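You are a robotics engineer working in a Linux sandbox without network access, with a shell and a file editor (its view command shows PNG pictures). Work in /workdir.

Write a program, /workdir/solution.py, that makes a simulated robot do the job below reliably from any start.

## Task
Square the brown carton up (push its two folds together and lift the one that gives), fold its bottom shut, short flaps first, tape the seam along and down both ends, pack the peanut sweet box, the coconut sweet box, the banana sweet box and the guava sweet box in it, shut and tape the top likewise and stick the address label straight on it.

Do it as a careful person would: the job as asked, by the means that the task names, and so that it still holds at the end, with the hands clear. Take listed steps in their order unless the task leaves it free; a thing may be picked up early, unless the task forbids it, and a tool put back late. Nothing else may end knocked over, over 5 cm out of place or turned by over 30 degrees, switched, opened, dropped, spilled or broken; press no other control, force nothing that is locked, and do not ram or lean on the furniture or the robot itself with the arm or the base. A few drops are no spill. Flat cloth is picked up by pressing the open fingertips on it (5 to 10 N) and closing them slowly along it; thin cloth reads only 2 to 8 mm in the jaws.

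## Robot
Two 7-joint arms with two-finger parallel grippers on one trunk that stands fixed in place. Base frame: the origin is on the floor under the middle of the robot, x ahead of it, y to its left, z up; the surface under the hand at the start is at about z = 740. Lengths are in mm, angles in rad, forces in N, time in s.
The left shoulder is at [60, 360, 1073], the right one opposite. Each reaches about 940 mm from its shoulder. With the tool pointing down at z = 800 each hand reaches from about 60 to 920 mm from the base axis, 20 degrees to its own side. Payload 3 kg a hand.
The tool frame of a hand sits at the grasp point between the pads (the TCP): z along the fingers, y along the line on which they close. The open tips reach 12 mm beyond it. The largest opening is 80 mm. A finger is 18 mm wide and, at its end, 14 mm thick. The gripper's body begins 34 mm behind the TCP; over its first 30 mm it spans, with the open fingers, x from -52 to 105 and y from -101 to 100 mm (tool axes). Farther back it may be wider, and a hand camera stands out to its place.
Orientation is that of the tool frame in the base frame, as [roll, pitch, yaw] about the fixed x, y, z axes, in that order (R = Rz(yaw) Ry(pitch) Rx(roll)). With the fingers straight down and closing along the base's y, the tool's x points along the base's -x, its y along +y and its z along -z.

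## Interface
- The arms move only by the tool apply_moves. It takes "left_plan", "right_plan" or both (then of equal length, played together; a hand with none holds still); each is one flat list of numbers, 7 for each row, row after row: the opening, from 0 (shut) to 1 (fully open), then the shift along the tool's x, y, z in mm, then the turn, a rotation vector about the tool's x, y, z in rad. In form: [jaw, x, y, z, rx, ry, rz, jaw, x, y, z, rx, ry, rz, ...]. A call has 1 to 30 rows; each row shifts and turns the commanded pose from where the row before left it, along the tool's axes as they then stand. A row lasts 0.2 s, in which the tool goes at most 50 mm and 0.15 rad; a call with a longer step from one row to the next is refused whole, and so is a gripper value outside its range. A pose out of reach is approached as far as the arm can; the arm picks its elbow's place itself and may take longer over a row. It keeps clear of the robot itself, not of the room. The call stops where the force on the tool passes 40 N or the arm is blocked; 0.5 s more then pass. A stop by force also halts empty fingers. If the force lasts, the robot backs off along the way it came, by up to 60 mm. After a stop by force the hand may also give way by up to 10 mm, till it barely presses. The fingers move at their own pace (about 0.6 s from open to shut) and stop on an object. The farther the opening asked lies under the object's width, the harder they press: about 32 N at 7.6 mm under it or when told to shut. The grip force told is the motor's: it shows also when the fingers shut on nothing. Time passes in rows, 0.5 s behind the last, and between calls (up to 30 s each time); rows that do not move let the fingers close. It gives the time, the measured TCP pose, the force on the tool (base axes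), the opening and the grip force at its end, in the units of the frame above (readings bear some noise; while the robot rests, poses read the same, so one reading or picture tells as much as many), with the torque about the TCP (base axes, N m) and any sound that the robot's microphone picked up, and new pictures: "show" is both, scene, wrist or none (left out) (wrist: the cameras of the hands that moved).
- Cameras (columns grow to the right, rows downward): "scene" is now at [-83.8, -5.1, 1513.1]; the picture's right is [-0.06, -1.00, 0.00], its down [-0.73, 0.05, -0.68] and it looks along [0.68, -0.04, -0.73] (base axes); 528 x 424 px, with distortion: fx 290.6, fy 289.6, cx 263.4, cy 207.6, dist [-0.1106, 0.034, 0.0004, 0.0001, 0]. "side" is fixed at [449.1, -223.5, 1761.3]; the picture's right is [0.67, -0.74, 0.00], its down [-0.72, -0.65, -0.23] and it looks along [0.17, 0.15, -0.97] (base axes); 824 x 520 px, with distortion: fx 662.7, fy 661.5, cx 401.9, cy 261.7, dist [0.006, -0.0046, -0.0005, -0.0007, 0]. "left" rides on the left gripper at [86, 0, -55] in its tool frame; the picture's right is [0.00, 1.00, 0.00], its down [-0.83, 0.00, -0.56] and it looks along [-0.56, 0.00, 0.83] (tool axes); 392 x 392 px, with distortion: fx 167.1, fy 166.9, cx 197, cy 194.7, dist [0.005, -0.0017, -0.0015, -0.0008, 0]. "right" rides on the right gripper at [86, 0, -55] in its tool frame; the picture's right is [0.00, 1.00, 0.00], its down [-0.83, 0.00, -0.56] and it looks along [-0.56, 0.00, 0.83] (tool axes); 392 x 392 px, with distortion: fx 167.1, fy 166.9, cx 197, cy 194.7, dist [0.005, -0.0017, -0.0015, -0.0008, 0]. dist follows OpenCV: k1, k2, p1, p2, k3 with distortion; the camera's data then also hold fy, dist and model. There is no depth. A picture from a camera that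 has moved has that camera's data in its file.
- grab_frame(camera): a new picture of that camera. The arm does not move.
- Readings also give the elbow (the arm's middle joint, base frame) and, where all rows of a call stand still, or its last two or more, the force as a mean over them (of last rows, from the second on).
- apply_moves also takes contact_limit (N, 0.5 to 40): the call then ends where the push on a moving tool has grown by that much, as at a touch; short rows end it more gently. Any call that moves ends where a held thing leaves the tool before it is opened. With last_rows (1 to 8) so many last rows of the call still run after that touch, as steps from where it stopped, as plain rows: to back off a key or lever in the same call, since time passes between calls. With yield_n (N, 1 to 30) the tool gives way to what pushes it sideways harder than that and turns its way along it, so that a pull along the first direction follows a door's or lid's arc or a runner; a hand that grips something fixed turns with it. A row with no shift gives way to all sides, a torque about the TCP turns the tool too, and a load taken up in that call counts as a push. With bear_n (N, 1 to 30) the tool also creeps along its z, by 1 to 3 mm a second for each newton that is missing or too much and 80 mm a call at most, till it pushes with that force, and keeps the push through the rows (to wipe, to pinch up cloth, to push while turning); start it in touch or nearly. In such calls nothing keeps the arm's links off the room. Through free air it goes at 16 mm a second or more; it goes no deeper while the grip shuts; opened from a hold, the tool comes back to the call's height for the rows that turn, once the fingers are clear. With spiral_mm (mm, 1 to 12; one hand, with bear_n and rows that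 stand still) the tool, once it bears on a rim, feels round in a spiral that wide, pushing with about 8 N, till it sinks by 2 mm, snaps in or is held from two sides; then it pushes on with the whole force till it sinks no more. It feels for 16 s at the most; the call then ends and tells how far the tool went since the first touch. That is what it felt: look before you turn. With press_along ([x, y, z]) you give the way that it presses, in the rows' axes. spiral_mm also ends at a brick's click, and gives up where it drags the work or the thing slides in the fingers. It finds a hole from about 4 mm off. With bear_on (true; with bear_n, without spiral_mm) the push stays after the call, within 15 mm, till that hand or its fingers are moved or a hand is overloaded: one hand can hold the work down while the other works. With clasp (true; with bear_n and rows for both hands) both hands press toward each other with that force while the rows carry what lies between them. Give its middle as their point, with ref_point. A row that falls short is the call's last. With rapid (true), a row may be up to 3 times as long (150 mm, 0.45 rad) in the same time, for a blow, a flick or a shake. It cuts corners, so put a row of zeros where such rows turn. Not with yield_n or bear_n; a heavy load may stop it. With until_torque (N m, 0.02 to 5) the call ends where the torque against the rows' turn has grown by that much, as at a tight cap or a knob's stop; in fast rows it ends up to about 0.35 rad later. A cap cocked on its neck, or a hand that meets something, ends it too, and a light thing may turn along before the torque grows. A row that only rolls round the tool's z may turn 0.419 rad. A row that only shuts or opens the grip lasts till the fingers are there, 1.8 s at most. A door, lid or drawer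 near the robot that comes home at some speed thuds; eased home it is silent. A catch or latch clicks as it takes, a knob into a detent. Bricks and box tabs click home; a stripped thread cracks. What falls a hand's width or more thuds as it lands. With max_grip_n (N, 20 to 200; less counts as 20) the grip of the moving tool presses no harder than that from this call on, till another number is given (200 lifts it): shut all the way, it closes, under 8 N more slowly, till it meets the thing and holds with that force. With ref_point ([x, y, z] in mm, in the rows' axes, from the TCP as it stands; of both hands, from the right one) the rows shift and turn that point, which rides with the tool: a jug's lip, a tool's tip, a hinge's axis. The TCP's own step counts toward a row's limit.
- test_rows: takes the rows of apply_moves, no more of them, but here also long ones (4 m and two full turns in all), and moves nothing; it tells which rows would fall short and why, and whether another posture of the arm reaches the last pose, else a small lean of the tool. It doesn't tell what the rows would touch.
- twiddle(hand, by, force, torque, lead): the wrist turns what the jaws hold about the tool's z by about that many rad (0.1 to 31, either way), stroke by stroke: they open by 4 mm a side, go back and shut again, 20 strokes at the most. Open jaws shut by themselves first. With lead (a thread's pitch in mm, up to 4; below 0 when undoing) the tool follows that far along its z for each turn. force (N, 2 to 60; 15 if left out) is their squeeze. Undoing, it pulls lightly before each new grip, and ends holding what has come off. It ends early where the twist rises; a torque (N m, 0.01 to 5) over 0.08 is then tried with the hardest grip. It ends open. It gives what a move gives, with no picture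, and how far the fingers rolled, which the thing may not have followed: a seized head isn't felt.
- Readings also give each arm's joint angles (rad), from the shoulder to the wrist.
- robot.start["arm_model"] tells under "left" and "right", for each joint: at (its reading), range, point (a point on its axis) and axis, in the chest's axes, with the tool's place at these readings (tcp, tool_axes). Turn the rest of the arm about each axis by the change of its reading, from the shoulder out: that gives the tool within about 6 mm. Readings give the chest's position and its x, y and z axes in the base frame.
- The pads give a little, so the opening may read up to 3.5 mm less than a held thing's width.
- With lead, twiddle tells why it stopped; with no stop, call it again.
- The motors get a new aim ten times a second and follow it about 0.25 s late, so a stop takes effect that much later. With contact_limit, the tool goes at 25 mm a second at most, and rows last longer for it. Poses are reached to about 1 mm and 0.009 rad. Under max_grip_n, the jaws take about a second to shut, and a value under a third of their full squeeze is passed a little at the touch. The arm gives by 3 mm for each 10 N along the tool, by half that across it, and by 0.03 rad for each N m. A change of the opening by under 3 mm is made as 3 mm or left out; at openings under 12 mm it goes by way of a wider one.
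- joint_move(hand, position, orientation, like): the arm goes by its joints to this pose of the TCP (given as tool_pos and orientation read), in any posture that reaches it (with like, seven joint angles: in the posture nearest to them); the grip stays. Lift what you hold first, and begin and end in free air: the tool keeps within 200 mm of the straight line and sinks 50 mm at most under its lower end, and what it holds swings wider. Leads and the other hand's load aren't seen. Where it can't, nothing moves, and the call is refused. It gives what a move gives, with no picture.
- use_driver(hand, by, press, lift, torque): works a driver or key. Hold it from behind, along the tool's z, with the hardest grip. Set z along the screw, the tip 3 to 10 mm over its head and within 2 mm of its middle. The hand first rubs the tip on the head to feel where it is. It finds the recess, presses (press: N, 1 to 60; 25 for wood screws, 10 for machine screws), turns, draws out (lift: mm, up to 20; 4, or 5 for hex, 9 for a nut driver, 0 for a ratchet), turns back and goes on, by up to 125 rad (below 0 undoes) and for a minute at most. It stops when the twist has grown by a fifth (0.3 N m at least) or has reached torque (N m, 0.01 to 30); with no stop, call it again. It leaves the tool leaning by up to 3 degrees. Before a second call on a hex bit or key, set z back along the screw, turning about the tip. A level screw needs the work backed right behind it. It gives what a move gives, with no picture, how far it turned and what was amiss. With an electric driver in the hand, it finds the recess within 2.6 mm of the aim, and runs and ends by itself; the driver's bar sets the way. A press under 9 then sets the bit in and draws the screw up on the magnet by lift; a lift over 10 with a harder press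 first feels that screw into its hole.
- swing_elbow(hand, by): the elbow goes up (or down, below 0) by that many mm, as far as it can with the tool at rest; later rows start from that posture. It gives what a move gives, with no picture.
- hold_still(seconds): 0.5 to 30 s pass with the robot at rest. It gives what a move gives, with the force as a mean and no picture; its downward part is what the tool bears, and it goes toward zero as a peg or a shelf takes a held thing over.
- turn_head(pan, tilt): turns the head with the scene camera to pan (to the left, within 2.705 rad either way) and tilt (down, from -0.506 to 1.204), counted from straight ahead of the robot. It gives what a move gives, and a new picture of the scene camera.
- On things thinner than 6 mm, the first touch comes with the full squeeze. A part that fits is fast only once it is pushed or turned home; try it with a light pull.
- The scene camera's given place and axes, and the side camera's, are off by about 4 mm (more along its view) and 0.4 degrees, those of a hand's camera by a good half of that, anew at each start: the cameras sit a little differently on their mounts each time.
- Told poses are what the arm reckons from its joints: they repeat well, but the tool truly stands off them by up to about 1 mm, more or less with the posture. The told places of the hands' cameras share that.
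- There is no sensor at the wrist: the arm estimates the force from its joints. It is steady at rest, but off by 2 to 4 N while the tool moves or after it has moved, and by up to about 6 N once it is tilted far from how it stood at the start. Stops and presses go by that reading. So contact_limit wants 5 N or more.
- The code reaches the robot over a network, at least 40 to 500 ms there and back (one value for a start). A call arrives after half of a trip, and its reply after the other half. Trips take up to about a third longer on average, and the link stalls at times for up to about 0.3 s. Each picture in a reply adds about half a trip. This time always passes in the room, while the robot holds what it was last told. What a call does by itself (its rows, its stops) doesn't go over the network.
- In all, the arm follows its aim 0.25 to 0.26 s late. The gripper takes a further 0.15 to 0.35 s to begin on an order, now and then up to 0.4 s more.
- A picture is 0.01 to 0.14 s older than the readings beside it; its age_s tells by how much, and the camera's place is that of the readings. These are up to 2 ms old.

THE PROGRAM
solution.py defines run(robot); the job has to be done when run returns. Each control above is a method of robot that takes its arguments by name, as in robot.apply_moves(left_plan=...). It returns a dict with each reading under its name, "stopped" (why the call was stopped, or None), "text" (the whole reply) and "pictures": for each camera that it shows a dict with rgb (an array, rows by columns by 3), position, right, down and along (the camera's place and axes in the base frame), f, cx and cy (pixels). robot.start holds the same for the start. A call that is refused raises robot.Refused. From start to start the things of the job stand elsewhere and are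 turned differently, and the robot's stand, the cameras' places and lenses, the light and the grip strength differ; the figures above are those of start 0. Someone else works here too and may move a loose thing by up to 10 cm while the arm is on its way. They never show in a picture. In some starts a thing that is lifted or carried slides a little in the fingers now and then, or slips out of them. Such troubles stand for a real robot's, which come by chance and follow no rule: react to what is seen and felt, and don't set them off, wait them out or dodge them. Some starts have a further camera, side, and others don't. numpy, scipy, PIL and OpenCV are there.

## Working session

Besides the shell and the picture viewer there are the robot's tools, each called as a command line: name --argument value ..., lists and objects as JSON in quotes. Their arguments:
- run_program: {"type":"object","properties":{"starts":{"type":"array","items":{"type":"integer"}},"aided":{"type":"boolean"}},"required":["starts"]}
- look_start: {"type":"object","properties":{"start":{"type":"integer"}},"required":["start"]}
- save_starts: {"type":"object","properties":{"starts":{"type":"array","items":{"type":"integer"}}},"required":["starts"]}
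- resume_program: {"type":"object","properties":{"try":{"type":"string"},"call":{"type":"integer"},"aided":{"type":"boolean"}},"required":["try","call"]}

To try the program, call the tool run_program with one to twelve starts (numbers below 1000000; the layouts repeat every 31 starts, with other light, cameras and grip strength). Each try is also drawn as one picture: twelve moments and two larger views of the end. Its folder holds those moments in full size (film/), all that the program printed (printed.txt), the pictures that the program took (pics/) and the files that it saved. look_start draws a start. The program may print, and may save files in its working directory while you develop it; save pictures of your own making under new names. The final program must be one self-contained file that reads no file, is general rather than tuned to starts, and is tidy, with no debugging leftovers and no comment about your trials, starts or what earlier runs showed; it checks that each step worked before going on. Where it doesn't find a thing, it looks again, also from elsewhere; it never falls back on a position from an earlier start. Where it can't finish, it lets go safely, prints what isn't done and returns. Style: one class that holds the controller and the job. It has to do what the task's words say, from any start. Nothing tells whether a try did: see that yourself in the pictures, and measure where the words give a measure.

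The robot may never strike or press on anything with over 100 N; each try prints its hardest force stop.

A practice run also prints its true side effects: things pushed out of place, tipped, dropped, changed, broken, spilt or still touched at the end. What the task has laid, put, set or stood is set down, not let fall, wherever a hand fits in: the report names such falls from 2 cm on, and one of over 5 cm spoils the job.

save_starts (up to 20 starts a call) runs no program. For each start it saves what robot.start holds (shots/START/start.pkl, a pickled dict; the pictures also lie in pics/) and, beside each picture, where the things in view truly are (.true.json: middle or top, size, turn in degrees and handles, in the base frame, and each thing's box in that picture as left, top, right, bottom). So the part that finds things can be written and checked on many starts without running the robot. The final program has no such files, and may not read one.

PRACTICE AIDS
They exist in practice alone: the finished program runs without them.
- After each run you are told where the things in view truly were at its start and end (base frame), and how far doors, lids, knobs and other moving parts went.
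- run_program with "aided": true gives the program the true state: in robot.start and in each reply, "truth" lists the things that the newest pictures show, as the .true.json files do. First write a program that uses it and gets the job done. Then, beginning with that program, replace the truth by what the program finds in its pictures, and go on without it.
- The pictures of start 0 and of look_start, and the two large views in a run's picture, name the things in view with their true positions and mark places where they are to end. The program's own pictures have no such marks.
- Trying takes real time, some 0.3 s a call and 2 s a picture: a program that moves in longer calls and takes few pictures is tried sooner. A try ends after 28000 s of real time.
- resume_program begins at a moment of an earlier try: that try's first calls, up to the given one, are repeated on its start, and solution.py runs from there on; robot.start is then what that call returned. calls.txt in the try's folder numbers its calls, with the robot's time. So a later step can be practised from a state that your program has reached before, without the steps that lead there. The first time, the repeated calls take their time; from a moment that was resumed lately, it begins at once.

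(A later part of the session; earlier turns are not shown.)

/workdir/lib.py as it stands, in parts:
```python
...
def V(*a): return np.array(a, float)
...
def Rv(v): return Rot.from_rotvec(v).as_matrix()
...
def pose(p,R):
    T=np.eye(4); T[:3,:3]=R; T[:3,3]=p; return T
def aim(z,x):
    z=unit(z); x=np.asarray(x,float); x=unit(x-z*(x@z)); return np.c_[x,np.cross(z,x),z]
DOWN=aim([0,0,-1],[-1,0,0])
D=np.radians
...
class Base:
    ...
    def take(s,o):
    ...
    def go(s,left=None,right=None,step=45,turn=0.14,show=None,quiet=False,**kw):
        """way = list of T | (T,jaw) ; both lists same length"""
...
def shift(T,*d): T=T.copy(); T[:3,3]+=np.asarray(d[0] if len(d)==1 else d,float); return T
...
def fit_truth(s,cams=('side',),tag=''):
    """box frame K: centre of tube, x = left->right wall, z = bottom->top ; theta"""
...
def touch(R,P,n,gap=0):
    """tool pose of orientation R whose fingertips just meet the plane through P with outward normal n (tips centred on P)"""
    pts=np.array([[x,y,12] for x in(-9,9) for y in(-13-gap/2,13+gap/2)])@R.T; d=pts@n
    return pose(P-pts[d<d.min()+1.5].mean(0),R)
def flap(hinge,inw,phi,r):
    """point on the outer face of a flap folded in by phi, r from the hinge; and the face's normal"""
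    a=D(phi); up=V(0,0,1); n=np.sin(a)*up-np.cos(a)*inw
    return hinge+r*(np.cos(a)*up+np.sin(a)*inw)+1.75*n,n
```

```bash
cd /workdir && ls exp runs | head -120 && cat mk.sh
```

```text
exp:
e1.py
e10.py
e11.py
e12.py
e13.py
e14.py
e15.py
e16.py
e17.py
e18.py
e19.py
e2.py
e20.py
e21.py
e22.py
e23.py
e24.py
e25.py
e26.py
e27.py
e28.py
e29.py
e3.py
e30.py
e31.py
e32.py
e33.py
e34.py
e35.py
e4.py
e5.py
e6.py
e7.py
e8.py
e9.py

runs:
003_start2
004_start2
005_start22
006_start22
007_start22
008_start22
009_start22
010_start22
011_start0
012_start22
013_start22
014_start22
015_start22
016_start22
017_start22
018_start22
019_start22
020_start22
021_start22
022_start22
023_start22
024_start22
025_start22
026_start22
027_start22
028_start22
029_start22
030_start22
031_start22
032_start22
033_start22
034_start22
035_start22
036_start22
037_start22
038_start22
039_start22
040_start22
041_start22
042_start22
043_start22
#!/bin/bash
# mk.sh exp.py [runprefix call]
cat lib.py $1 > solution.py
if [ -n "$2" ]; then python3 - $2 $3 >> solution.py <<'P'
import sys,glob,pickle,base64
d=glob.glob('runs/%s*'%sys.argv[1])[0]; L=open(d+'/calls.txt').read().split('\n')
t=float([l for l in L if l.split() and l.split()[0]==sys.argv[2]][0].split()[1])
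ck=pickle.load(open(d+'/ck.pkl','rb')); k=min(ck,key=lambda k:abs(k-t)); print('ck',d,t,k,file=sys.stderr)
print('CK=%r'%base64.b64encode(pickle.dumps(ck[k])))
P
fi
python3 -m py_compile solution.py
```

```bash
cd /workdir && cat lib.py && cat exp/e35.py
```

```text
import numpy as np, cv2, pickle, sys, os, warnings
warnings.simplefilter('ignore')
from scipy.spatial.transform import Rotation as Rot

def V(*a): return np.array(a, float)
def unit(v): v=np.asarray(v,float); return v/np.linalg.norm(v)
def Rv(v): return Rot.from_rotvec(v).as_matrix()
def Rz(a): return Rv([0,0,a])
def pose(p,R):
    T=np.eye(4); T[:3,:3]=R; T[:3,3]=p; return T
def aim(z,x):
    z=unit(z); x=np.asarray(x,float); x=unit(x-z*(x@z)); return np.c_[x,np.cross(z,x),z]
DOWN=aim([0,0,-1],[-1,0,0])
D=np.radians
H=('left','right')

CK=None
class Base:
    def __init__(s,robot):
        s.r=robot; s.last=robot.start; s.cmd={}; s.jaw={}; s.truth={}; s.n=0; s.ck={}; s.mem={}
        s.take(robot.start)
        s.arm={h:Arm(robot.start['arm_model'][h],robot.start) for h in H}
        for h in H:
            s.cmd[h]=s.meas(h); s.jaw[h]=1.0 if s.last[h+'_finger_gap']>78 else (0.0 if s.last[h+'_grip_force']>3 else s.last[h+'_finger_gap']/80)
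        if CK:
            import base64; s.cmd,s.jaw,s.mem=pickle.loads(base64.b64decode(CK))
    def take(s,o):
        s.last={**s.last,**o}
        if s.cmd and '/runs/' in os.getcwd():
            s.ck[s.last['t']]=({h:s.meas(h) for h in H} if o.get('stopped') else dict(s.cmd),dict(s.jaw),{**s.mem,'q':{h:s.last[h+'_joint angles'] for h in H}})
            pickle.dump(s.ck,open('ck.pkl','wb'))
        t=o.get('truth')
        if t:
            for k in (t['things'] if isinstance(t,dict) else t): s.truth[k['name']]=k
        return o
    def meas(s,h): return pose(s.last[h+'_tool_pos'],Rot.from_euler('xyz',s.last[h+'_orientation']).as_matrix())
    def F(s,h): return np.array(s.last[h+'_contact_force'])
    def rows(s,h,way,step,turn):
        pass
    def go(s,left=None,right=None,step=45,turn=0.14,show=None,quiet=False,**kw):
        """way = list of T | (T,jaw) ; both lists same length"""
        ways={h:w for h,w in (('left',left),('right',right)) if w is not None}
        for h in ways:
            if not isinstance(ways[h],list): ways[h]=[ways[h]]
        n=max(len(w) for w in ways.values())
        cur={h:s.cmd[h] for h in ways}; jaw=dict(s.jaw); seq={h:[] for h in ways}
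        for i in range(n):
            tg={}
            for h,w in ways.items():
                e=w[min(i,len(w)-1)]
                if isinstance(e,tuple): e,jaw[h]=e
                tg[h]=cur[h] if e is None else e
            m=1
            for h in ways:
                m=max(m,np.linalg.norm(tg[h][:3,3]-cur[h][:3,3])/step,Rot.from_matrix(cur[h][:3,:3].T@tg[h][:3,:3]).magnitude()/turn)
            m=int(np.ceil(m-1e-6))
            for h in ways:
                rv=Rot.from_matrix(cur[h][:3,:3].T@tg[h][:3,:3]).as_rotvec()
                for k in range(1,m+1):
                    seq[h].append((pose(cur[h][:3,3]+(tg[h][:3,3]-cur[h][:3,3])*k/m,cur[h][:3,:3]@Rv(rv*k/m)),jaw[h]))
                cur[h]=tg[h]
        N=len(next(iter(seq.values())))
        for h in ways:
            qs,w=s.arm[h].follow([T for T,_ in seq[h]],s.last[h+'_joint angles'])
            low=min(s.arm[h].lowest(q) for q in qs)
            if low<750: print('   ARM LOW',h,low); raise SystemExit
            if w>0.01: print('   MY IK FAILS',h,round(w,3),qs[-1])
        for a in range(0,N,30):
            plans={}
            for h in ways:
                flat=[];c=s.cmd[h]
                for T,j in seq[h][a:a+30]:
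                    d=np.linalg.inv(c)@T
                    flat+=[float(j),*map(float,d[:3,3]),*map(float,Rot.from_matrix(d[:3,:3]).as_rotvec())]; c=T
                plans[h+'_plan']=flat; s.cmd[h]=c; s.jaw[h]=j
            tx=s.r.test_rows(**plans).get('text','')
            if 'fall short' in tx: print('   UNREACHABLE',tx); raise SystemExit
            if show and a+30>=N: plans['show']=show
            o=s.take(s.r.apply_moves(**plans,**kw)); s.n+=1
            for k in o:
                if 'reach' in k or 'sound' in k or 'heard' in k: print('   NOTE',k,o[k])
            if o['stopped']:
                print('   STOPPED',o['stopped'])
                for h in ways: s.cmd[h]=s.meas(h)
                break
        if not quiet: s.tell(ways)
        return o
    def tell(s,hs=H,tag=''):
        for h in hs:
            m=s.meas(h); e=m[:3,3]-s.cmd[h][:3,3]
            print(f"  {tag}#{s.n} t={s.last['t']:.0f} {h[0]} p={np.round(m[:3,3],1)} err={np.round(e,1)} rot={np.degrees(Rot.from_matrix(m[:3,:3].T@s.cmd[h][:3,:3]).magnitude()):.1f} F={s.F(h)} gap={s.last[h+'_finger_gap']} g={s.last[h+'_grip_force']} q={np.round(s.last[h+'_joint angles'],2)}")
    def grab(s,cam):
        o=s.take(s.r.grab_frame(camera=cam)); s.n+=1; return o['pictures'][cam]
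    def grip(s,**j):
        n=j.pop('n',4); kw={k:j.pop(k) for k in list(j) if k not in H}
        return s.go(**{h:[(None,v)]*n for h,v in j.items()},**kw)
    def lookpose(s,target,along,dist,up):
        """tool pose whose camera looks along `along` at target from dist; up = rough tool x direction"""
        C=aim(along,up)
        ct=aim([-0.563,0,0.826],[1,0,0])
        R=C@ct.T
        return pose(np.asarray(target,float)-unit(along)*dist-R@V(86,0,-55),R)
    def carton(s,tag=''):
        for n,t in s.truth.items():
            if n.startswith('brown carton'):
                print('   ',tag,n[13:],{k:v for k,v in t.items() if k in('centre','top','yaw','tilt','now','pivot','axis')})
np.set_printoptions(suppress=True,precision=3,linewidth=200)

class Arm:
    def __init__(s,m,o):
        s.q0=np.array(m['at']); s.lo,s.hi=np.array(m['range']).T
        C=np.array(o['chest axes']).T; c=np.array(o['chest position'])
        s.P=np.array(m['point'])@C.T+c; s.A=np.array([unit(a) for a in m['axis']])@C.T
        U,_,W=np.linalg.svd(C@np.array(m['tool_axes']).T)
        s.T=pose(C@m['tcp']+c,U@W)
        s.K=[np.array([[0,-a[2],a[1]],[a[2],0,-a[0]],[-a[1],a[0],0]]) for a in s.A]; s.K2=[k@k for k in s.K]
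    def fk(s,q):
        R=np.eye(3);t=np.zeros(3);P=np.zeros((7,3));A=np.zeros((7,3))
        for i in range(7):
            P[i]=R@s.P[i]+t;A[i]=R@s.A[i];d=q[i]-s.q0[i]
            R=R@(np.eye(3)+np.sin(d)*s.K[i]+(1-np.cos(d))*s.K2[i]); t=P[i]-R@s.P[i]
        return pose(t,R)@s.T,P,A
    def ik(s,T,q,it=40):
        q=np.array(q,float); mid=(s.lo+s.hi)/2; half=(s.hi-s.lo)/2
        for k in range(it):
            F,P,A=s.fk(q)
            e=np.r_[(T[:3,3]-F[:3,3])/300,cv2.Rodrigues(T[:3,:3]@F[:3,:3].T)[0].ravel()]
            n=np.linalg.norm(e)
            if n<5e-4 and k>1: break
            J=np.r_[np.cross(A,F[:3,3]-P).T/300,A.T]
            Ji=J.T@np.linalg.inv(J@J.T+1e-3*np.eye(6))
            u=(q-mid)/half; g=-0.1*u**9
            q=np.clip(q+Ji@(e*min(1,0.3/max(n,1e-9)))+(np.eye(7)-Ji@J)@g*(k<8),s.lo+.02,s.hi-.02)
        return q,n
    def balls(s,q):
        F,P,A=s.fk(q); z=F[:3,2]; w=P[5]; t=F[:3,3]
        return np.array([[*P[3],75],[*(P[3]+w)/2,70],[*w,60],[*(w+60*A[5]),50],[*(w-60*A[5]),50],[*(t-207*z),52],[*(t-250*z),50],[*(t-150*z),47]])
    def lowest(s,q):
        b=s.balls(q); return (b[:,2]-b[:,3]).min()
    def follow(s,Ts,q):
        worst=0;qs=[]
        for T in Ts:
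            q,n=s.ik(T,q); worst=max(worst,n); qs.append(q)
        return np.array(qs),worst
def lerp(A,B,u):
    return pose(A[:3,3]+(B[:3,3]-A[:3,3])*u,A[:3,:3]@Rv(u*Rot.from_matrix(A[:3,:3].T@B[:3,:3]).as_rotvec()))
def dense(Ts,step=40,turn=.15):
    out=[]
    for A,B in zip(Ts,Ts[1:]):
        m=int(np.ceil(max(1,np.linalg.norm(B[:3,3]-A[:3,3])/step,Rot.from_matrix(A[:3,:3].T@B[:3,:3]).magnitude()/turn)))
        out+=[lerp(A,B,k/m) for k in range(1,m+1)]
    return out
def shift(T,*d): T=T.copy(); T[:3,3]+=np.asarray(d[0] if len(d)==1 else d,float); return T
def about(T,p,rv):
    R=Rv(rv); return pose(p+R@(T[:3,3]-p),R@T[:3,:3])
def camR(c): return np.array([c['right'],c['down'],c['along']],float)
def proj(c,P):
    P=np.asarray(P,float); X=(P-c['position'])@camR(c).T; z=np.maximum(X[...,2],1e-3); x=X[...,0]/z;y=X[...,1]/z
    k1,k2,p1,p2,k3=c['dist']; r=np.minimum(x*x+y*y,4); g=1+k1*r+k2*r*r+k3*r**3
    return np.stack([c['f']*(x*g+2*p1*x*y+p2*(r+2*x*x))+c['cx'],c['fy']*(y*g+p1*(r+2*y*y)+2*p2*x*y)+c['cy']],-1)
def ray(c,uv):
    K=np.array([[c['f'],0,c['cx']],[0,c['fy'],c['cy']],[0,0,1.]])
    uv=np.asarray(uv,float); n=cv2.undistortPoints(uv.reshape(-1,1,2),K,np.array(c['dist'],float))[:,0]
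    return (np.c_[n,np.ones(len(n))]@camR(c)).reshape(uv.shape[:-1]+(3,))
def onz(c,uv,z):
    d=ray(c,uv); return c['position']+d*((z-c['position'][2])/d[...,2])[...,None]
def ortho(c,o,ex,ey,n,m,res=1.):
    u,v=np.meshgrid((np.arange(n)-n/2)*res,(np.arange(m)-m/2)*res)
    p=proj(c,np.asarray(o,float)+u[...,None]*np.asarray(ex,float)+v[...,None]*np.asarray(ey,float)).astype(np.float32)
    return cv2.remap(c['rgb'],p[...,0],p[...,1],cv2.INTER_CUBIC)
def loadpic(f):
    import json
    c=json.load(open(f[:-4]+'.json')); c['rgb']=cv2.imread(f)[...,::-1].copy(); c['position']=np.array(c['position']); return c
def tdir(yaw,pitch,roll=0):
    """tool pointing down, pitched by `pitch` deg toward heading `yaw` deg; camera behind/below; then rolled about tool z"""
    return Rz(D(yaw))@Rv([0,-D(pitch),0])@DOWN@Rz(D(roll))

HANDPTS=np.array([[x,y,z] for x in(-20,20) for y in(-102,-50,0,50,102) for z in(-35,-105)]+[[x,y,z] for x in(-53,76,105) for y in(-16,16) for z in(-47,-84)]+[[x,y,12] for x in(-9,9) for y in(-54,54)]+[[47*np.cos(a),47*np.sin(a),z] for a in np.arange(0,6.2,.8) for z in(-115,-180,-250)],float)
def handpts(T): return HANDPTS@T[:3,:3].T+T[:3,3]

def state(s,tag='',cam='side'):
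    s.truth={}; s.grab(cam); t=s.truth; c=t.get('brown carton',{})
    sh=lambda n:''.join(w[0] if w not in('back','bottom') else {'back':'k','bottom':'B'}[w] for w in n.split()[2:])
    i=t.get('brown carton inside',{})
    print(' ==',tag,c.get('centre'),c.get('yaw'),c.get('tilt'),'in',i.get('top'),' '.join(f"{sh(n)}={v['now']:.1f}" for n,v in sorted(t.items()) if 'now' in v))
def brief(s,cam='side'):
    s.truth={}; s.grab(cam); t=s.truth; c=t.get('brown carton',{})
    w=[v['now'] if 'back' not in n else 180-v['now'] for n,v in t.items() if n.endswith('wall')]
    return f"th={np.mean(w):.1f} tilt={c.get('tilt')} Fl={s.F('left')} Fr={s.F('right')}",np.mean(w)

def gunpose(p,down,travel):
    """gun frame with the roller centre at p"""
    x=unit(down); y=-np.asarray(travel,float); y=unit(y-x*(y@x)); R=np.c_[x,y,np.cross(x,y)]
    return pose(np.asarray(p,float)-R@V(141.4,-49.6,0),R)
def guntruth(s,cam='side'):
    s.truth={}; s.grab(cam); t=s.truth.get('red tape gun',{}); return {k:t.get(k) for k in('centre','yaw','tilt','handles')},[n for n in s.truth if 'tape' in n]

def fit_truth(s,cams=('side',),tag=''):
    """box frame K: centre of tube, x = left->right wall, z = bottom->top ; theta"""
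    if hasattr(type(s.r),'put') and 'K' in s.mem: return s.mem['K'],s.mem['th']
    s.truth={}
    for c in cams: s.grab(c)
    t={n[13:]:v for n,v in s.truth.items() if n.startswith('brown carton')}
    w=[v['now'] if 'back' not in n else 180-v['now'] for n,v in t.items() if n.endswith('wall')]
    th=D(np.mean(w)) if w else D(90); e=V(np.cos(th),0,np.sin(th)); n=V(-np.sin(th),0,np.cos(th))
    mid={'front':V(0,0,-1.75),'back':150*e+V(0,0,1.75),'left':V(-105,0,0)+75*e+1.75*n,'right':V(105,0,0)+75*e-1.75*n}
    A=[];B=[]
    for k,v in t.items():
        p=k.split()
        if k=='': A.append(mid['front']);B.append(v['centre'])
        elif p[-1]=='wall': A.append(mid[p[0]]);B.append(v['centre'])
        elif p[-1]=='flap': A.append(mid[p[0]]+V(0,(51 if p[0] in('front','back') else 47)*(1 if p[1]=='top' else -1),0));B.append(v['pivot'])
    A=np.array(A)-75*e;B=np.array(B,float)
    R=Rot.align_vectors(B-B.mean(0),A-A.mean(0))[0].as_matrix(); c=B.mean(0)-R@A.mean(0)
    K=pose(c,np.c_[R[:,0],-R[:,2],R[:,1]])
    sh=lambda n:''.join(w[0] if w not in('back','bottom') else {'back':'k','bottom':'B'}[w] for w in n.split()[:2])
    print(f" == {tag} c={np.round(c)} x={np.round(K[:3,0],2)} z={np.round(K[:3,2],2)} th={np.degrees(th):.1f}",' '.join(f"{sh(n)}={v['now']:.0f}" for n,v in sorted(t.items()) if n.endswith('flap')),'Fl',s.F('left'),'Fr',s.F('right'))
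    s.mem['K']=K; s.mem['th']=np.degrees(th); s.take({})
    return K,np.degrees(th)

def palm(p,n,u,a,cam=-1):
    """fingertips' edge at p on a wall with inward normal n, the tool leaning by a along u; cam=-1: camera away from wall"""
    n=unit(n); u=unit(u); a=D(a); R=aim(np.cos(a)*n+np.sin(a)*u,cam*(np.sin(a)*n-np.cos(a)*u))
    return pose(p-R@V(9*cam,0,12),R)

def rowsof(c,Ts,j=.5):
    flat=[]
    for T in Ts:
        d=np.linalg.inv(c)@T; flat+=[float(j),*map(float,d[:3,3]),*map(float,Rot.from_matrix(d[:3,:3]).as_rotvec())]; c=T
    return flat

def touch(R,P,n,gap=0):
    """tool pose of orientation R whose fingertips just meet the plane through P with outward normal n (tips centred on P)"""
    pts=np.array([[x,y,12] for x in(-9,9) for y in(-13-gap/2,13+gap/2)])@R.T; d=pts@n
    return pose(P-pts[d<d.min()+1.5].mean(0),R)
def flap(hinge,inw,phi,r):
    """point on the outer face of a flap folded in by phi, r from the hinge; and the face's normal"""
    a=D(phi); up=V(0,0,1); n=np.sin(a)*up-np.cos(a)*inw
    return hinge+r*(np.cos(a)*up+np.sin(a)*inw)+1.75*n,n

def run(robot):
    s=Base(robot); q=dict(quiet=True); up=V(0,0,1); sg={'left':1,'right':-1}
    K,th=fit_truth(s,tag='start'); c=K[:3,3]; el=-K[:3,0]; ew=np.cross(el,up)
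    G=pose(c+76.75*ew+(51+64)*up,aim(-up,-el))
    s.go(**{h:shift(s.cmd[h],0,sg[h]*40,110) for h in H},**q)
    s.go(left=pose([480,200,1050],tdir(-30,0)),right=[(shift(G,0,-120,90),.4),shift(G,0,0,60),G],**q)
    s.grip(right=0,**q)
    s.go(right=[shift(about(G,c,[0,0,-D(t)]),0,0,7) for t in(0,30,60,91)],turn=.1,**q)
    s.go(right=shift(s.cmd['right'],0,0,-7),step=3,**q); s.grip(right=.4,**q); s.go(right=shift(s.cmd['right'],0,0,50),**q)
    K,th=fit_truth(s,tag='turned'); c=K[:3,3]; ew=V(0,1,0)
    if abs(K[0,0])>.9: ew=np.cross(up,K[:3,0])*np.sign(K[0,0])
    def T(h,phi,back=0,dx=0,lean=42):
        P,n=flap(c+sg[h]*76.75*ew+51*up+V(dx,0,0),-sg[h]*ew,phi,np.interp(phi,[0,45,80],[66,55,40]))
        return touch(Rv([-sg[h]*D(lean),0,0])@DOWN,P+back*n,n)
    L=pose(c+42*ew+(48+12-3)*up,aim(-up,ew))
    s.go(left=[(shift(L,0,100,130),1),shift(L,0,0,120),shift(L,0,0,40)],right=[(shift(T('right',0,40),0,0,60),0),T('right',0,20),T('right',0,5)])
    s.go(left=L,step=8); fit_truth(s,cams=('side','scene'),tag='held')
    for phis in((0,5,10),(15,20,30),(40,50,60),(70,80,88)):
        o=s.go(right=[T('right',p) for p in phis],step=4,contact_limit=20,**q); fit_truth(s,cams=('side','scene'),tag=phis[-1])
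        if o['stopped']: return
    s.go(right=shift(s.cmd['right'],0,0,-4),step=2)
    s.go(left=[shift(L,0,0,120),(shift(T('left',0,40),0,0,80),0),T('left',0,20),T('left',0,5)]); fit_truth(s,cams=('side','scene'),tag='left out')
    for phis in((0,5,10),(15,20,30),(40,50,60),(70,80,88)):
        o=s.go(left=[T('left',p) for p in phis],step=4,contact_limit=20,**q); fit_truth(s,cams=('side','scene'),tag=phis[-1])
        if o['stopped']: return
    s.take(robot.hold_still(seconds=10))
    s.go(**{h:[T(h,p) for p in(80,70,60,50,40,30)]+[shift(T(h,30),0,sg[h]*50,80)] for h in H},step=10,**q); fit_truth(s,cams=('side','scene'),tag='free')
```

```bash
cd /workdir && cat runs/043_start22/calls.txt | tail -60 && cat runs/043_start22/printed.txt | cut -c1-260 && ls runs/043_start22 runs/043_start22/pics | tail -30
```

```text
96 158.0 s test_rows
97 161.2 s apply_moves
98 161.2 s grab_frame
99 161.4 s grab_frame
100 161.5 s test_rows
101 164.1 s apply_moves
102 164.2 s grab_frame
103 164.3 s grab_frame
104 164.5 s test_rows
105 167.7 s apply_moves
106 183.2 s hold_still
107 183.3 s grab_frame
108 183.5 s grab_frame
109 183.6 s test_rows
110 186.2 s apply_moves
111 186.3 s grab_frame
112 186.4 s grab_frame
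113 186.6 s test_rows
114 190.0 s apply_moves
115 200.5 s hold_still
116 200.6 s grab_frame
117 200.8 s grab_frame
118 200.9 s test_rows
119 204.1 s apply_moves
120 204.2 s grab_frame
121 204.3 s grab_frame
122 224.9 s hold_still
123 225.0 s grab_frame
124 225.2 s grab_frame
125 225.3 s grab_frame
126 225.5 s test_rows
127 227.4 s apply_moves
128 227.6 s test_rows
129 231.7 s apply_moves
130 231.8 s test_rows
131 233.6 s apply_moves
132 233.7 s test_rows
133 238.1 s apply_moves
134 238.2 s test_rows
135 239.5 s apply_moves
136 239.6 s test_rows
137 242.2 s apply_moves
138 242.2 s test_rows
139 243.2 s apply_moves
140 243.3 s grab_frame
141 243.5 s test_rows
142 246.8 s apply_moves
143 246.9 s test_rows
144 248.5 s apply_moves
145 248.6 s grab_frame
146 248.7 s grab_frame
147 248.8 s test_rows
148 250.6 s apply_moves
149 250.7 s grab_frame
150 250.8 s grab_frame
151 251.0 s test_rows
152 253.0 s apply_moves
153 253.1 s grab_frame
154 253.2 s grab_frame
155 253.3 s test_rows
 == start c=[ 560. -201.  866.] x=[ 0.03 -1.   -0.  ] z=[ 0.  0. -1.] th=88.0 kB=-1 fB=0 lB=76 lt=0 rB=74 rt=0 Fl [ 2.1 -0.6 -0.9] Fr [-1.3  0.7 -1.6]
 == turned c=[ 562. -202.  866.] x=[-1.   -0.01  0.  ] z=[-0. -0. -1.] th=87.4 kB=-0 kt=1 fB=0 lB=76 rB=74 rt=0 Fl [ 0.8  0.  -0.5] Fr [-0.3  0.3 -0.1]
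  #10 t=247 l p=[ 561.2 -159.1  962.5] err=[ 0.1  0.9 -0.7] rot=0.3 F=[ 0.2 -0.4  0.9] gap=80.0 g=0.0 q=[ 0.24  0.81  0.8   1.39 -0.6   1.19 -0.45]
  #10 t=247 r p=[ 562.7 -303.1  981.8] err=[ 0.3  0.1 -1.6] rot=0.2 F=[-0.2  0.9 -1.2] gap=0.0 g=26.2 q=[-0.09  0.07 -0.    2.28  0.86  1.08 -0.64]
  #11 t=248 l p=[ 560.9 -159.4  923.2] err=[-0.2  0.6  0. ] rot=0.3 F=[ 1.7 -1.   3.3] gap=80.0 g=0.0 q=[ 0.25  0.85  0.77  1.42 -0.62  1.12 -0.44]
 == held c=[ 561. -202.  866.] x=[-1.   -0.01 -0.  ] z=[ 0.  0. -1.] th=87.4 kB=-0 fB=0 ft=1 lB=94 lt=0 rB=95 Fl [ 1.7 -1.   3.3] Fr [-0.3  0.8 -1.1]
 == 10 c=[ 562. -202.  866.] x=[-1.   -0.01  0.  ] z=[-0.  0. -1.] th=87.5 kB=9 fB=0 ft=1 lB=95 rB=95 rt=0 Fl [1.4 0.6 3.5] Fr [-0.9 -3.2  2.8]
 == 30 c=[ 562. -189.  866.] x=[-1.   -0.01  0.  ] z=[-0.  0. -1.] th=87.5 kB=15 fB=0 ft=6 lB=94 rB=95 rt=0 Fl [1.5 0.5 2.3] Fr [-0.8 -5.   4.9]
   UNREACHABLE right hand would fall short: row 10 (row 10: the arm would meet the other arm; short by 4.0 mm and 0.0 rad; no clear posture reaches the last pose from here; it does with the tool turned by [0.192, 0.14, 0.122] rad about the base axes)
runs/043_start22:
calls.txt
ck.pkl
film
film.png
pics
printed.txt
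solution.py

runs/043_start22/pics:
156_scene.json
156_scene.png
157_side.json
157_side.png
173_side.json
173_side.png
178_side.json
178_side.png
179_scene.json
179_scene.png
182_side.json
182_side.png
183_scene.json
183_scene.png
186_side.json
186_side.png
187_scene.json
187_scene.png
```

View /workdir/start0/pics/000_side.png

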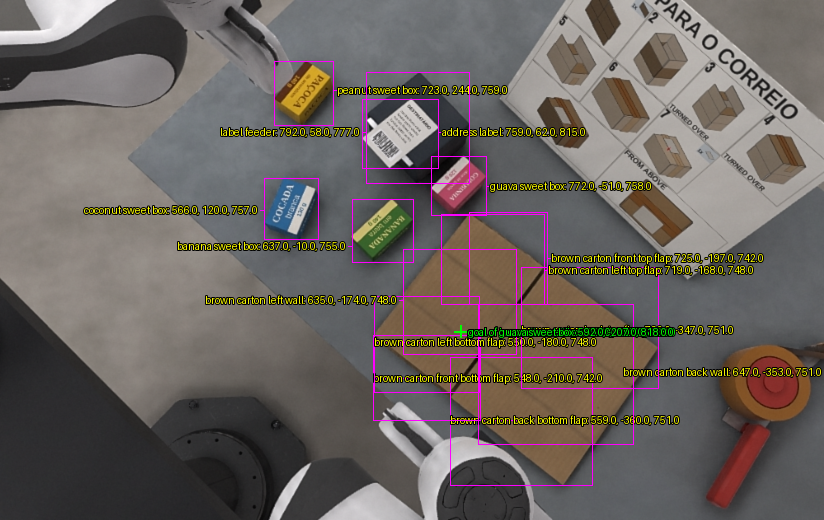

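```bash
cd /workdir && python3 mont.py v/m.png 2 1.0 runs/043_start22/pics/179_scene.png runs/043_start22/pics/187_scene.png && cat mont.py && cat exp/e31.py exp/e32.py exp/e34.py
```

```text
import sys
from PIL import Image, ImageDraw
def mont(files,out,cols,scale=1,labels=None):
    ims=[Image.open(f).convert('RGB') if isinstance(f,str) else f for f in files]
    w=int(max(i.width for i in ims)*scale);h=int(max(i.height for i in ims)*scale)
    rows=(len(ims)+cols-1)//cols
    M=Image.new('RGB',(w*cols,h*rows))
    for k,i in enumerate(ims):
        i=i.resize((int(i.width*scale),int(i.height*scale)),Image.LANCZOS)
        d=ImageDraw.Draw(i); d.text((3,3),labels[k] if labels else (files[k][-30:] if isinstance(files[k],str) else str(k)),fill=(255,255,0))
        M.paste(i,((k%cols)*w,(k//cols)*h))
    M.save(out)
if __name__=='__main__':
    mont(sys.argv[4:],sys.argv[1],int(sys.argv[2]),float(sys.argv[3]))

def run(robot):
    s=Base(robot); q=dict(quiet=True)
    K,th=fit_truth(s,tag='start'); c=K[:3,3]; ex=K[:3,0]; ez=K[:3,2]; up=V(0,0,1)
    pitch,psi=D(22),D(-25)
    f=np.cos(pitch)*ez-np.sin(pitch)*up; e=-ex
    G=pose(c-51*ez+76.5*up-66*f,aim(np.cos(psi)*f+np.sin(psi)*e,np.sin(psi)*f-np.cos(psi)*e))
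    s.go(left=pose([480,250,1020],tdir(-30,0)),right=(shift(G,-28*ez+V(0,0,45)),1))
    s.go(right=[shift(G,-28*ez),G],step=20)
    s.grip(right=0); fit_truth(s,tag='pinched')
    lift=lambda t:np.interp(t,[0,15,45,70,90],[0,45,75,75,68])
    path=lambda t:shift(about(G,c,e*D(t)),0,0,lift(t))
    s.go(right=[path(t) for t in(5,10,15,30,45)],step=15,turn=.07); fit_truth(s,tag=45)
    s.go(right=[path(t) for t in(60,75,84)],step=15,turn=.07); K,th=fit_truth(s,tag=84)

def run(robot):
    s=Base(robot); q=dict(quiet=True); up=V(0,0,1); sg={'left':1,'right':-1}
    K,th=fit_truth(s,tag='start')
    if abs(K[2,2])<.9: K=pose([539,-227,905],aim([-.21,-.01,-.98],[0,-1,0]))
    K1=pose([560,-200,740+127+8],aim(-up,[0,-1,0]))
    s.go(right=K1@np.linalg.inv(K)@s.cmd['right'],step=10,turn=.06,**q); fit_truth(s,tag='upright')
    s.go(right=shift(s.cmd['right'],0,0,-8),step=3,**q); fit_truth(s,tag='down')
    s.grip(right=.5,**q); s.go(right=s.cmd['right']@pose([0,0,-60],np.eye(3)),**q); K,th=fit_truth(s,cams=('side','scene'),tag='free')
    if abs(K[2,2])<.9: K=shift(K1,0,0,-8)
    c=K[:3,3]; el=-K[:3,0]
    def T(h,phi,back=0):
        P,n=flap(c+sg[h]*106.75*el+47*up+V(-12,0,0),-sg[h]*el,phi,np.interp(phi,[0,55,80],[62,55,35]))
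        return touch(Rv([-sg[h]*D(35),0,0])@DOWN,P+back*n,n)
    s.go(**{h:[(shift(T(h,0,40),0,0,60),0),T(h,0,20),T(h,0,5)] for h in H})
    for phis in((0,5,10),(15,20,30),(40,50,60),(70,80,90)):
        s.go(**{h:[T(h,p) for p in phis] for h in H},step=4,**q); fit_truth(s,cams=('side','scene'),tag=phis[-1])
    s.go(**{h:[T(h,p) for p in(80,70,60,50)]+[shift(T(h,50),0,0,60)] for h in H},step=10,**q); fit_truth(s,cams=('side','scene'),tag='free')

def run(robot):
    s=Base(robot); q=dict(quiet=True); up=V(0,0,1); sg={'left':1,'right':-1}
    K,th=fit_truth(s,tag='start'); c=K[:3,3]; el=-K[:3,0]
    def T(h,phi,back=0):
        P,n=flap(c+sg[h]*106.75*el+47*up+V(-12,0,0),-sg[h]*el,phi,np.interp(phi,[0,55,80],[62,55,38]))
        return touch(Rv([-sg[h]*D(np.interp(phi,[90,120],[35,30])),0,0])@DOWN,P+back*n,n)
    for pm,hold in((90,15),(110,0),(110,15),(125,10)):
        s.go(**{h:[T(h,p) for p in np.linspace(40,pm,9)] for h in H},step=8,**q)
        if hold: s.take(robot.hold_still(seconds=hold))
        fit_truth(s,cams=('side','scene'),tag=(pm,hold))
        s.go(**{h:[T(h,p) for p in np.linspace(pm,40,9)] for h in H},step=10,**q); fit_truth(s,cams=('side','scene'),tag='free')
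    s.take(robot.hold_still(seconds=20)); fit_truth(s,cams=('side','scene'),tag='later')
```

View /workdir/v/m.png

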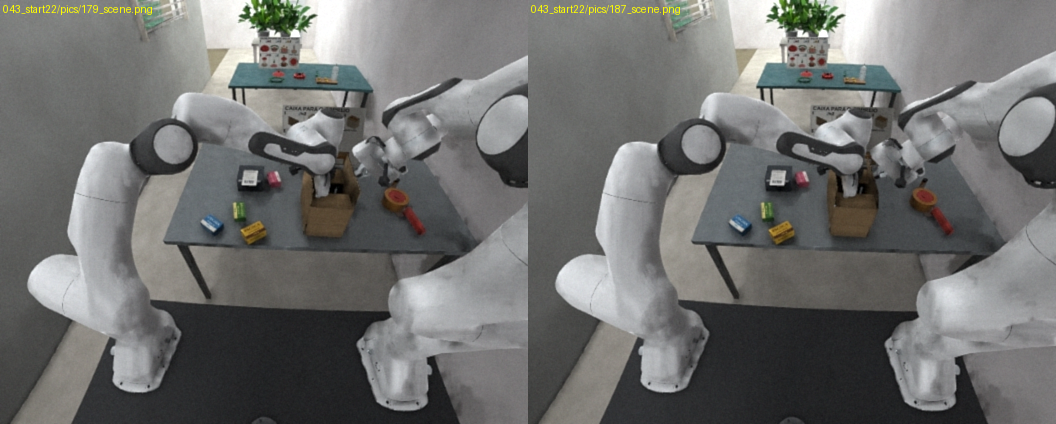

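```bash
cd /workdir
cat > exp/e36.py <<'E'

def run(robot):
    s=Base(robot); q=dict(quiet=True); up=V(0,0,1); sg={'left':1,'right':-1}; cams=('side','scene')
    K,th=fit_truth(s,tag='start'); c=K[:3,3]; ew=V(0,1,0)
    if abs(K[0,0])>.9: ew=np.cross(up,K[:3,0])*np.sign(K[0,0])
    def T(h,phi,back=0,dx=0,lean=42):
        P,n=flap(c+sg[h]*76.75*ew+51*up+V(dx,0,0),-sg[h]*ew,phi,np.interp(phi,[0,25,50,80],[68,64,58,40]))
        return touch(Rv([-sg[h]*D(lean),0,0])@DOWN,P+back*n,n)
    L=pose(c+44*ew+(48+12-16)*up,aim(-up,ew))
    s.go(left=L,step=8,**q); fit_truth(s,cams=cams,tag='held')
    for phis in((0,5,10),(15,20,30),(40,50)):
        o=s.go(right=[T('right',p) for p in phis],step=4,**q); fit_truth(s,cams=cams,tag=phis[-1])
        if o['stopped']: return
    s.go(left=[shift(L,0,0,120),(shift(T('left',0,40),0,0,80),0),T('left',0,20),T('left',0,5)],**q); fit_truth(s,cams=cams,tag='left out')
    s.go(right=[T('right',p) for p in(60,70,80,90)],step=4,**q); fit_truth(s,cams=cams,tag='r90')
    s.go(right=shift(s.cmd['right'],0,0,-3),step=2,**q)
    for phis in((0,5,10),(15,20,30),(40,50,60),(70,80,90)):
        o=s.go(left=[T('left',p) for p in phis],step=4,**q); fit_truth(s,cams=cams,tag=phis[-1])
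        if o['stopped']: return
    s.take(robot.hold_still(seconds=10))
    s.go(**{h:[T(h,p) for p in(80,70,60,50,40,30)]+[shift(T(h,30),0,sg[h]*50,80)] for h in H},step=10,**q); fit_truth(s,cams=cams,tag='free')
E
./mk.sh exp/e36.py 043 146
```

```text
ck runs/043_start22 248.7 248.5
```

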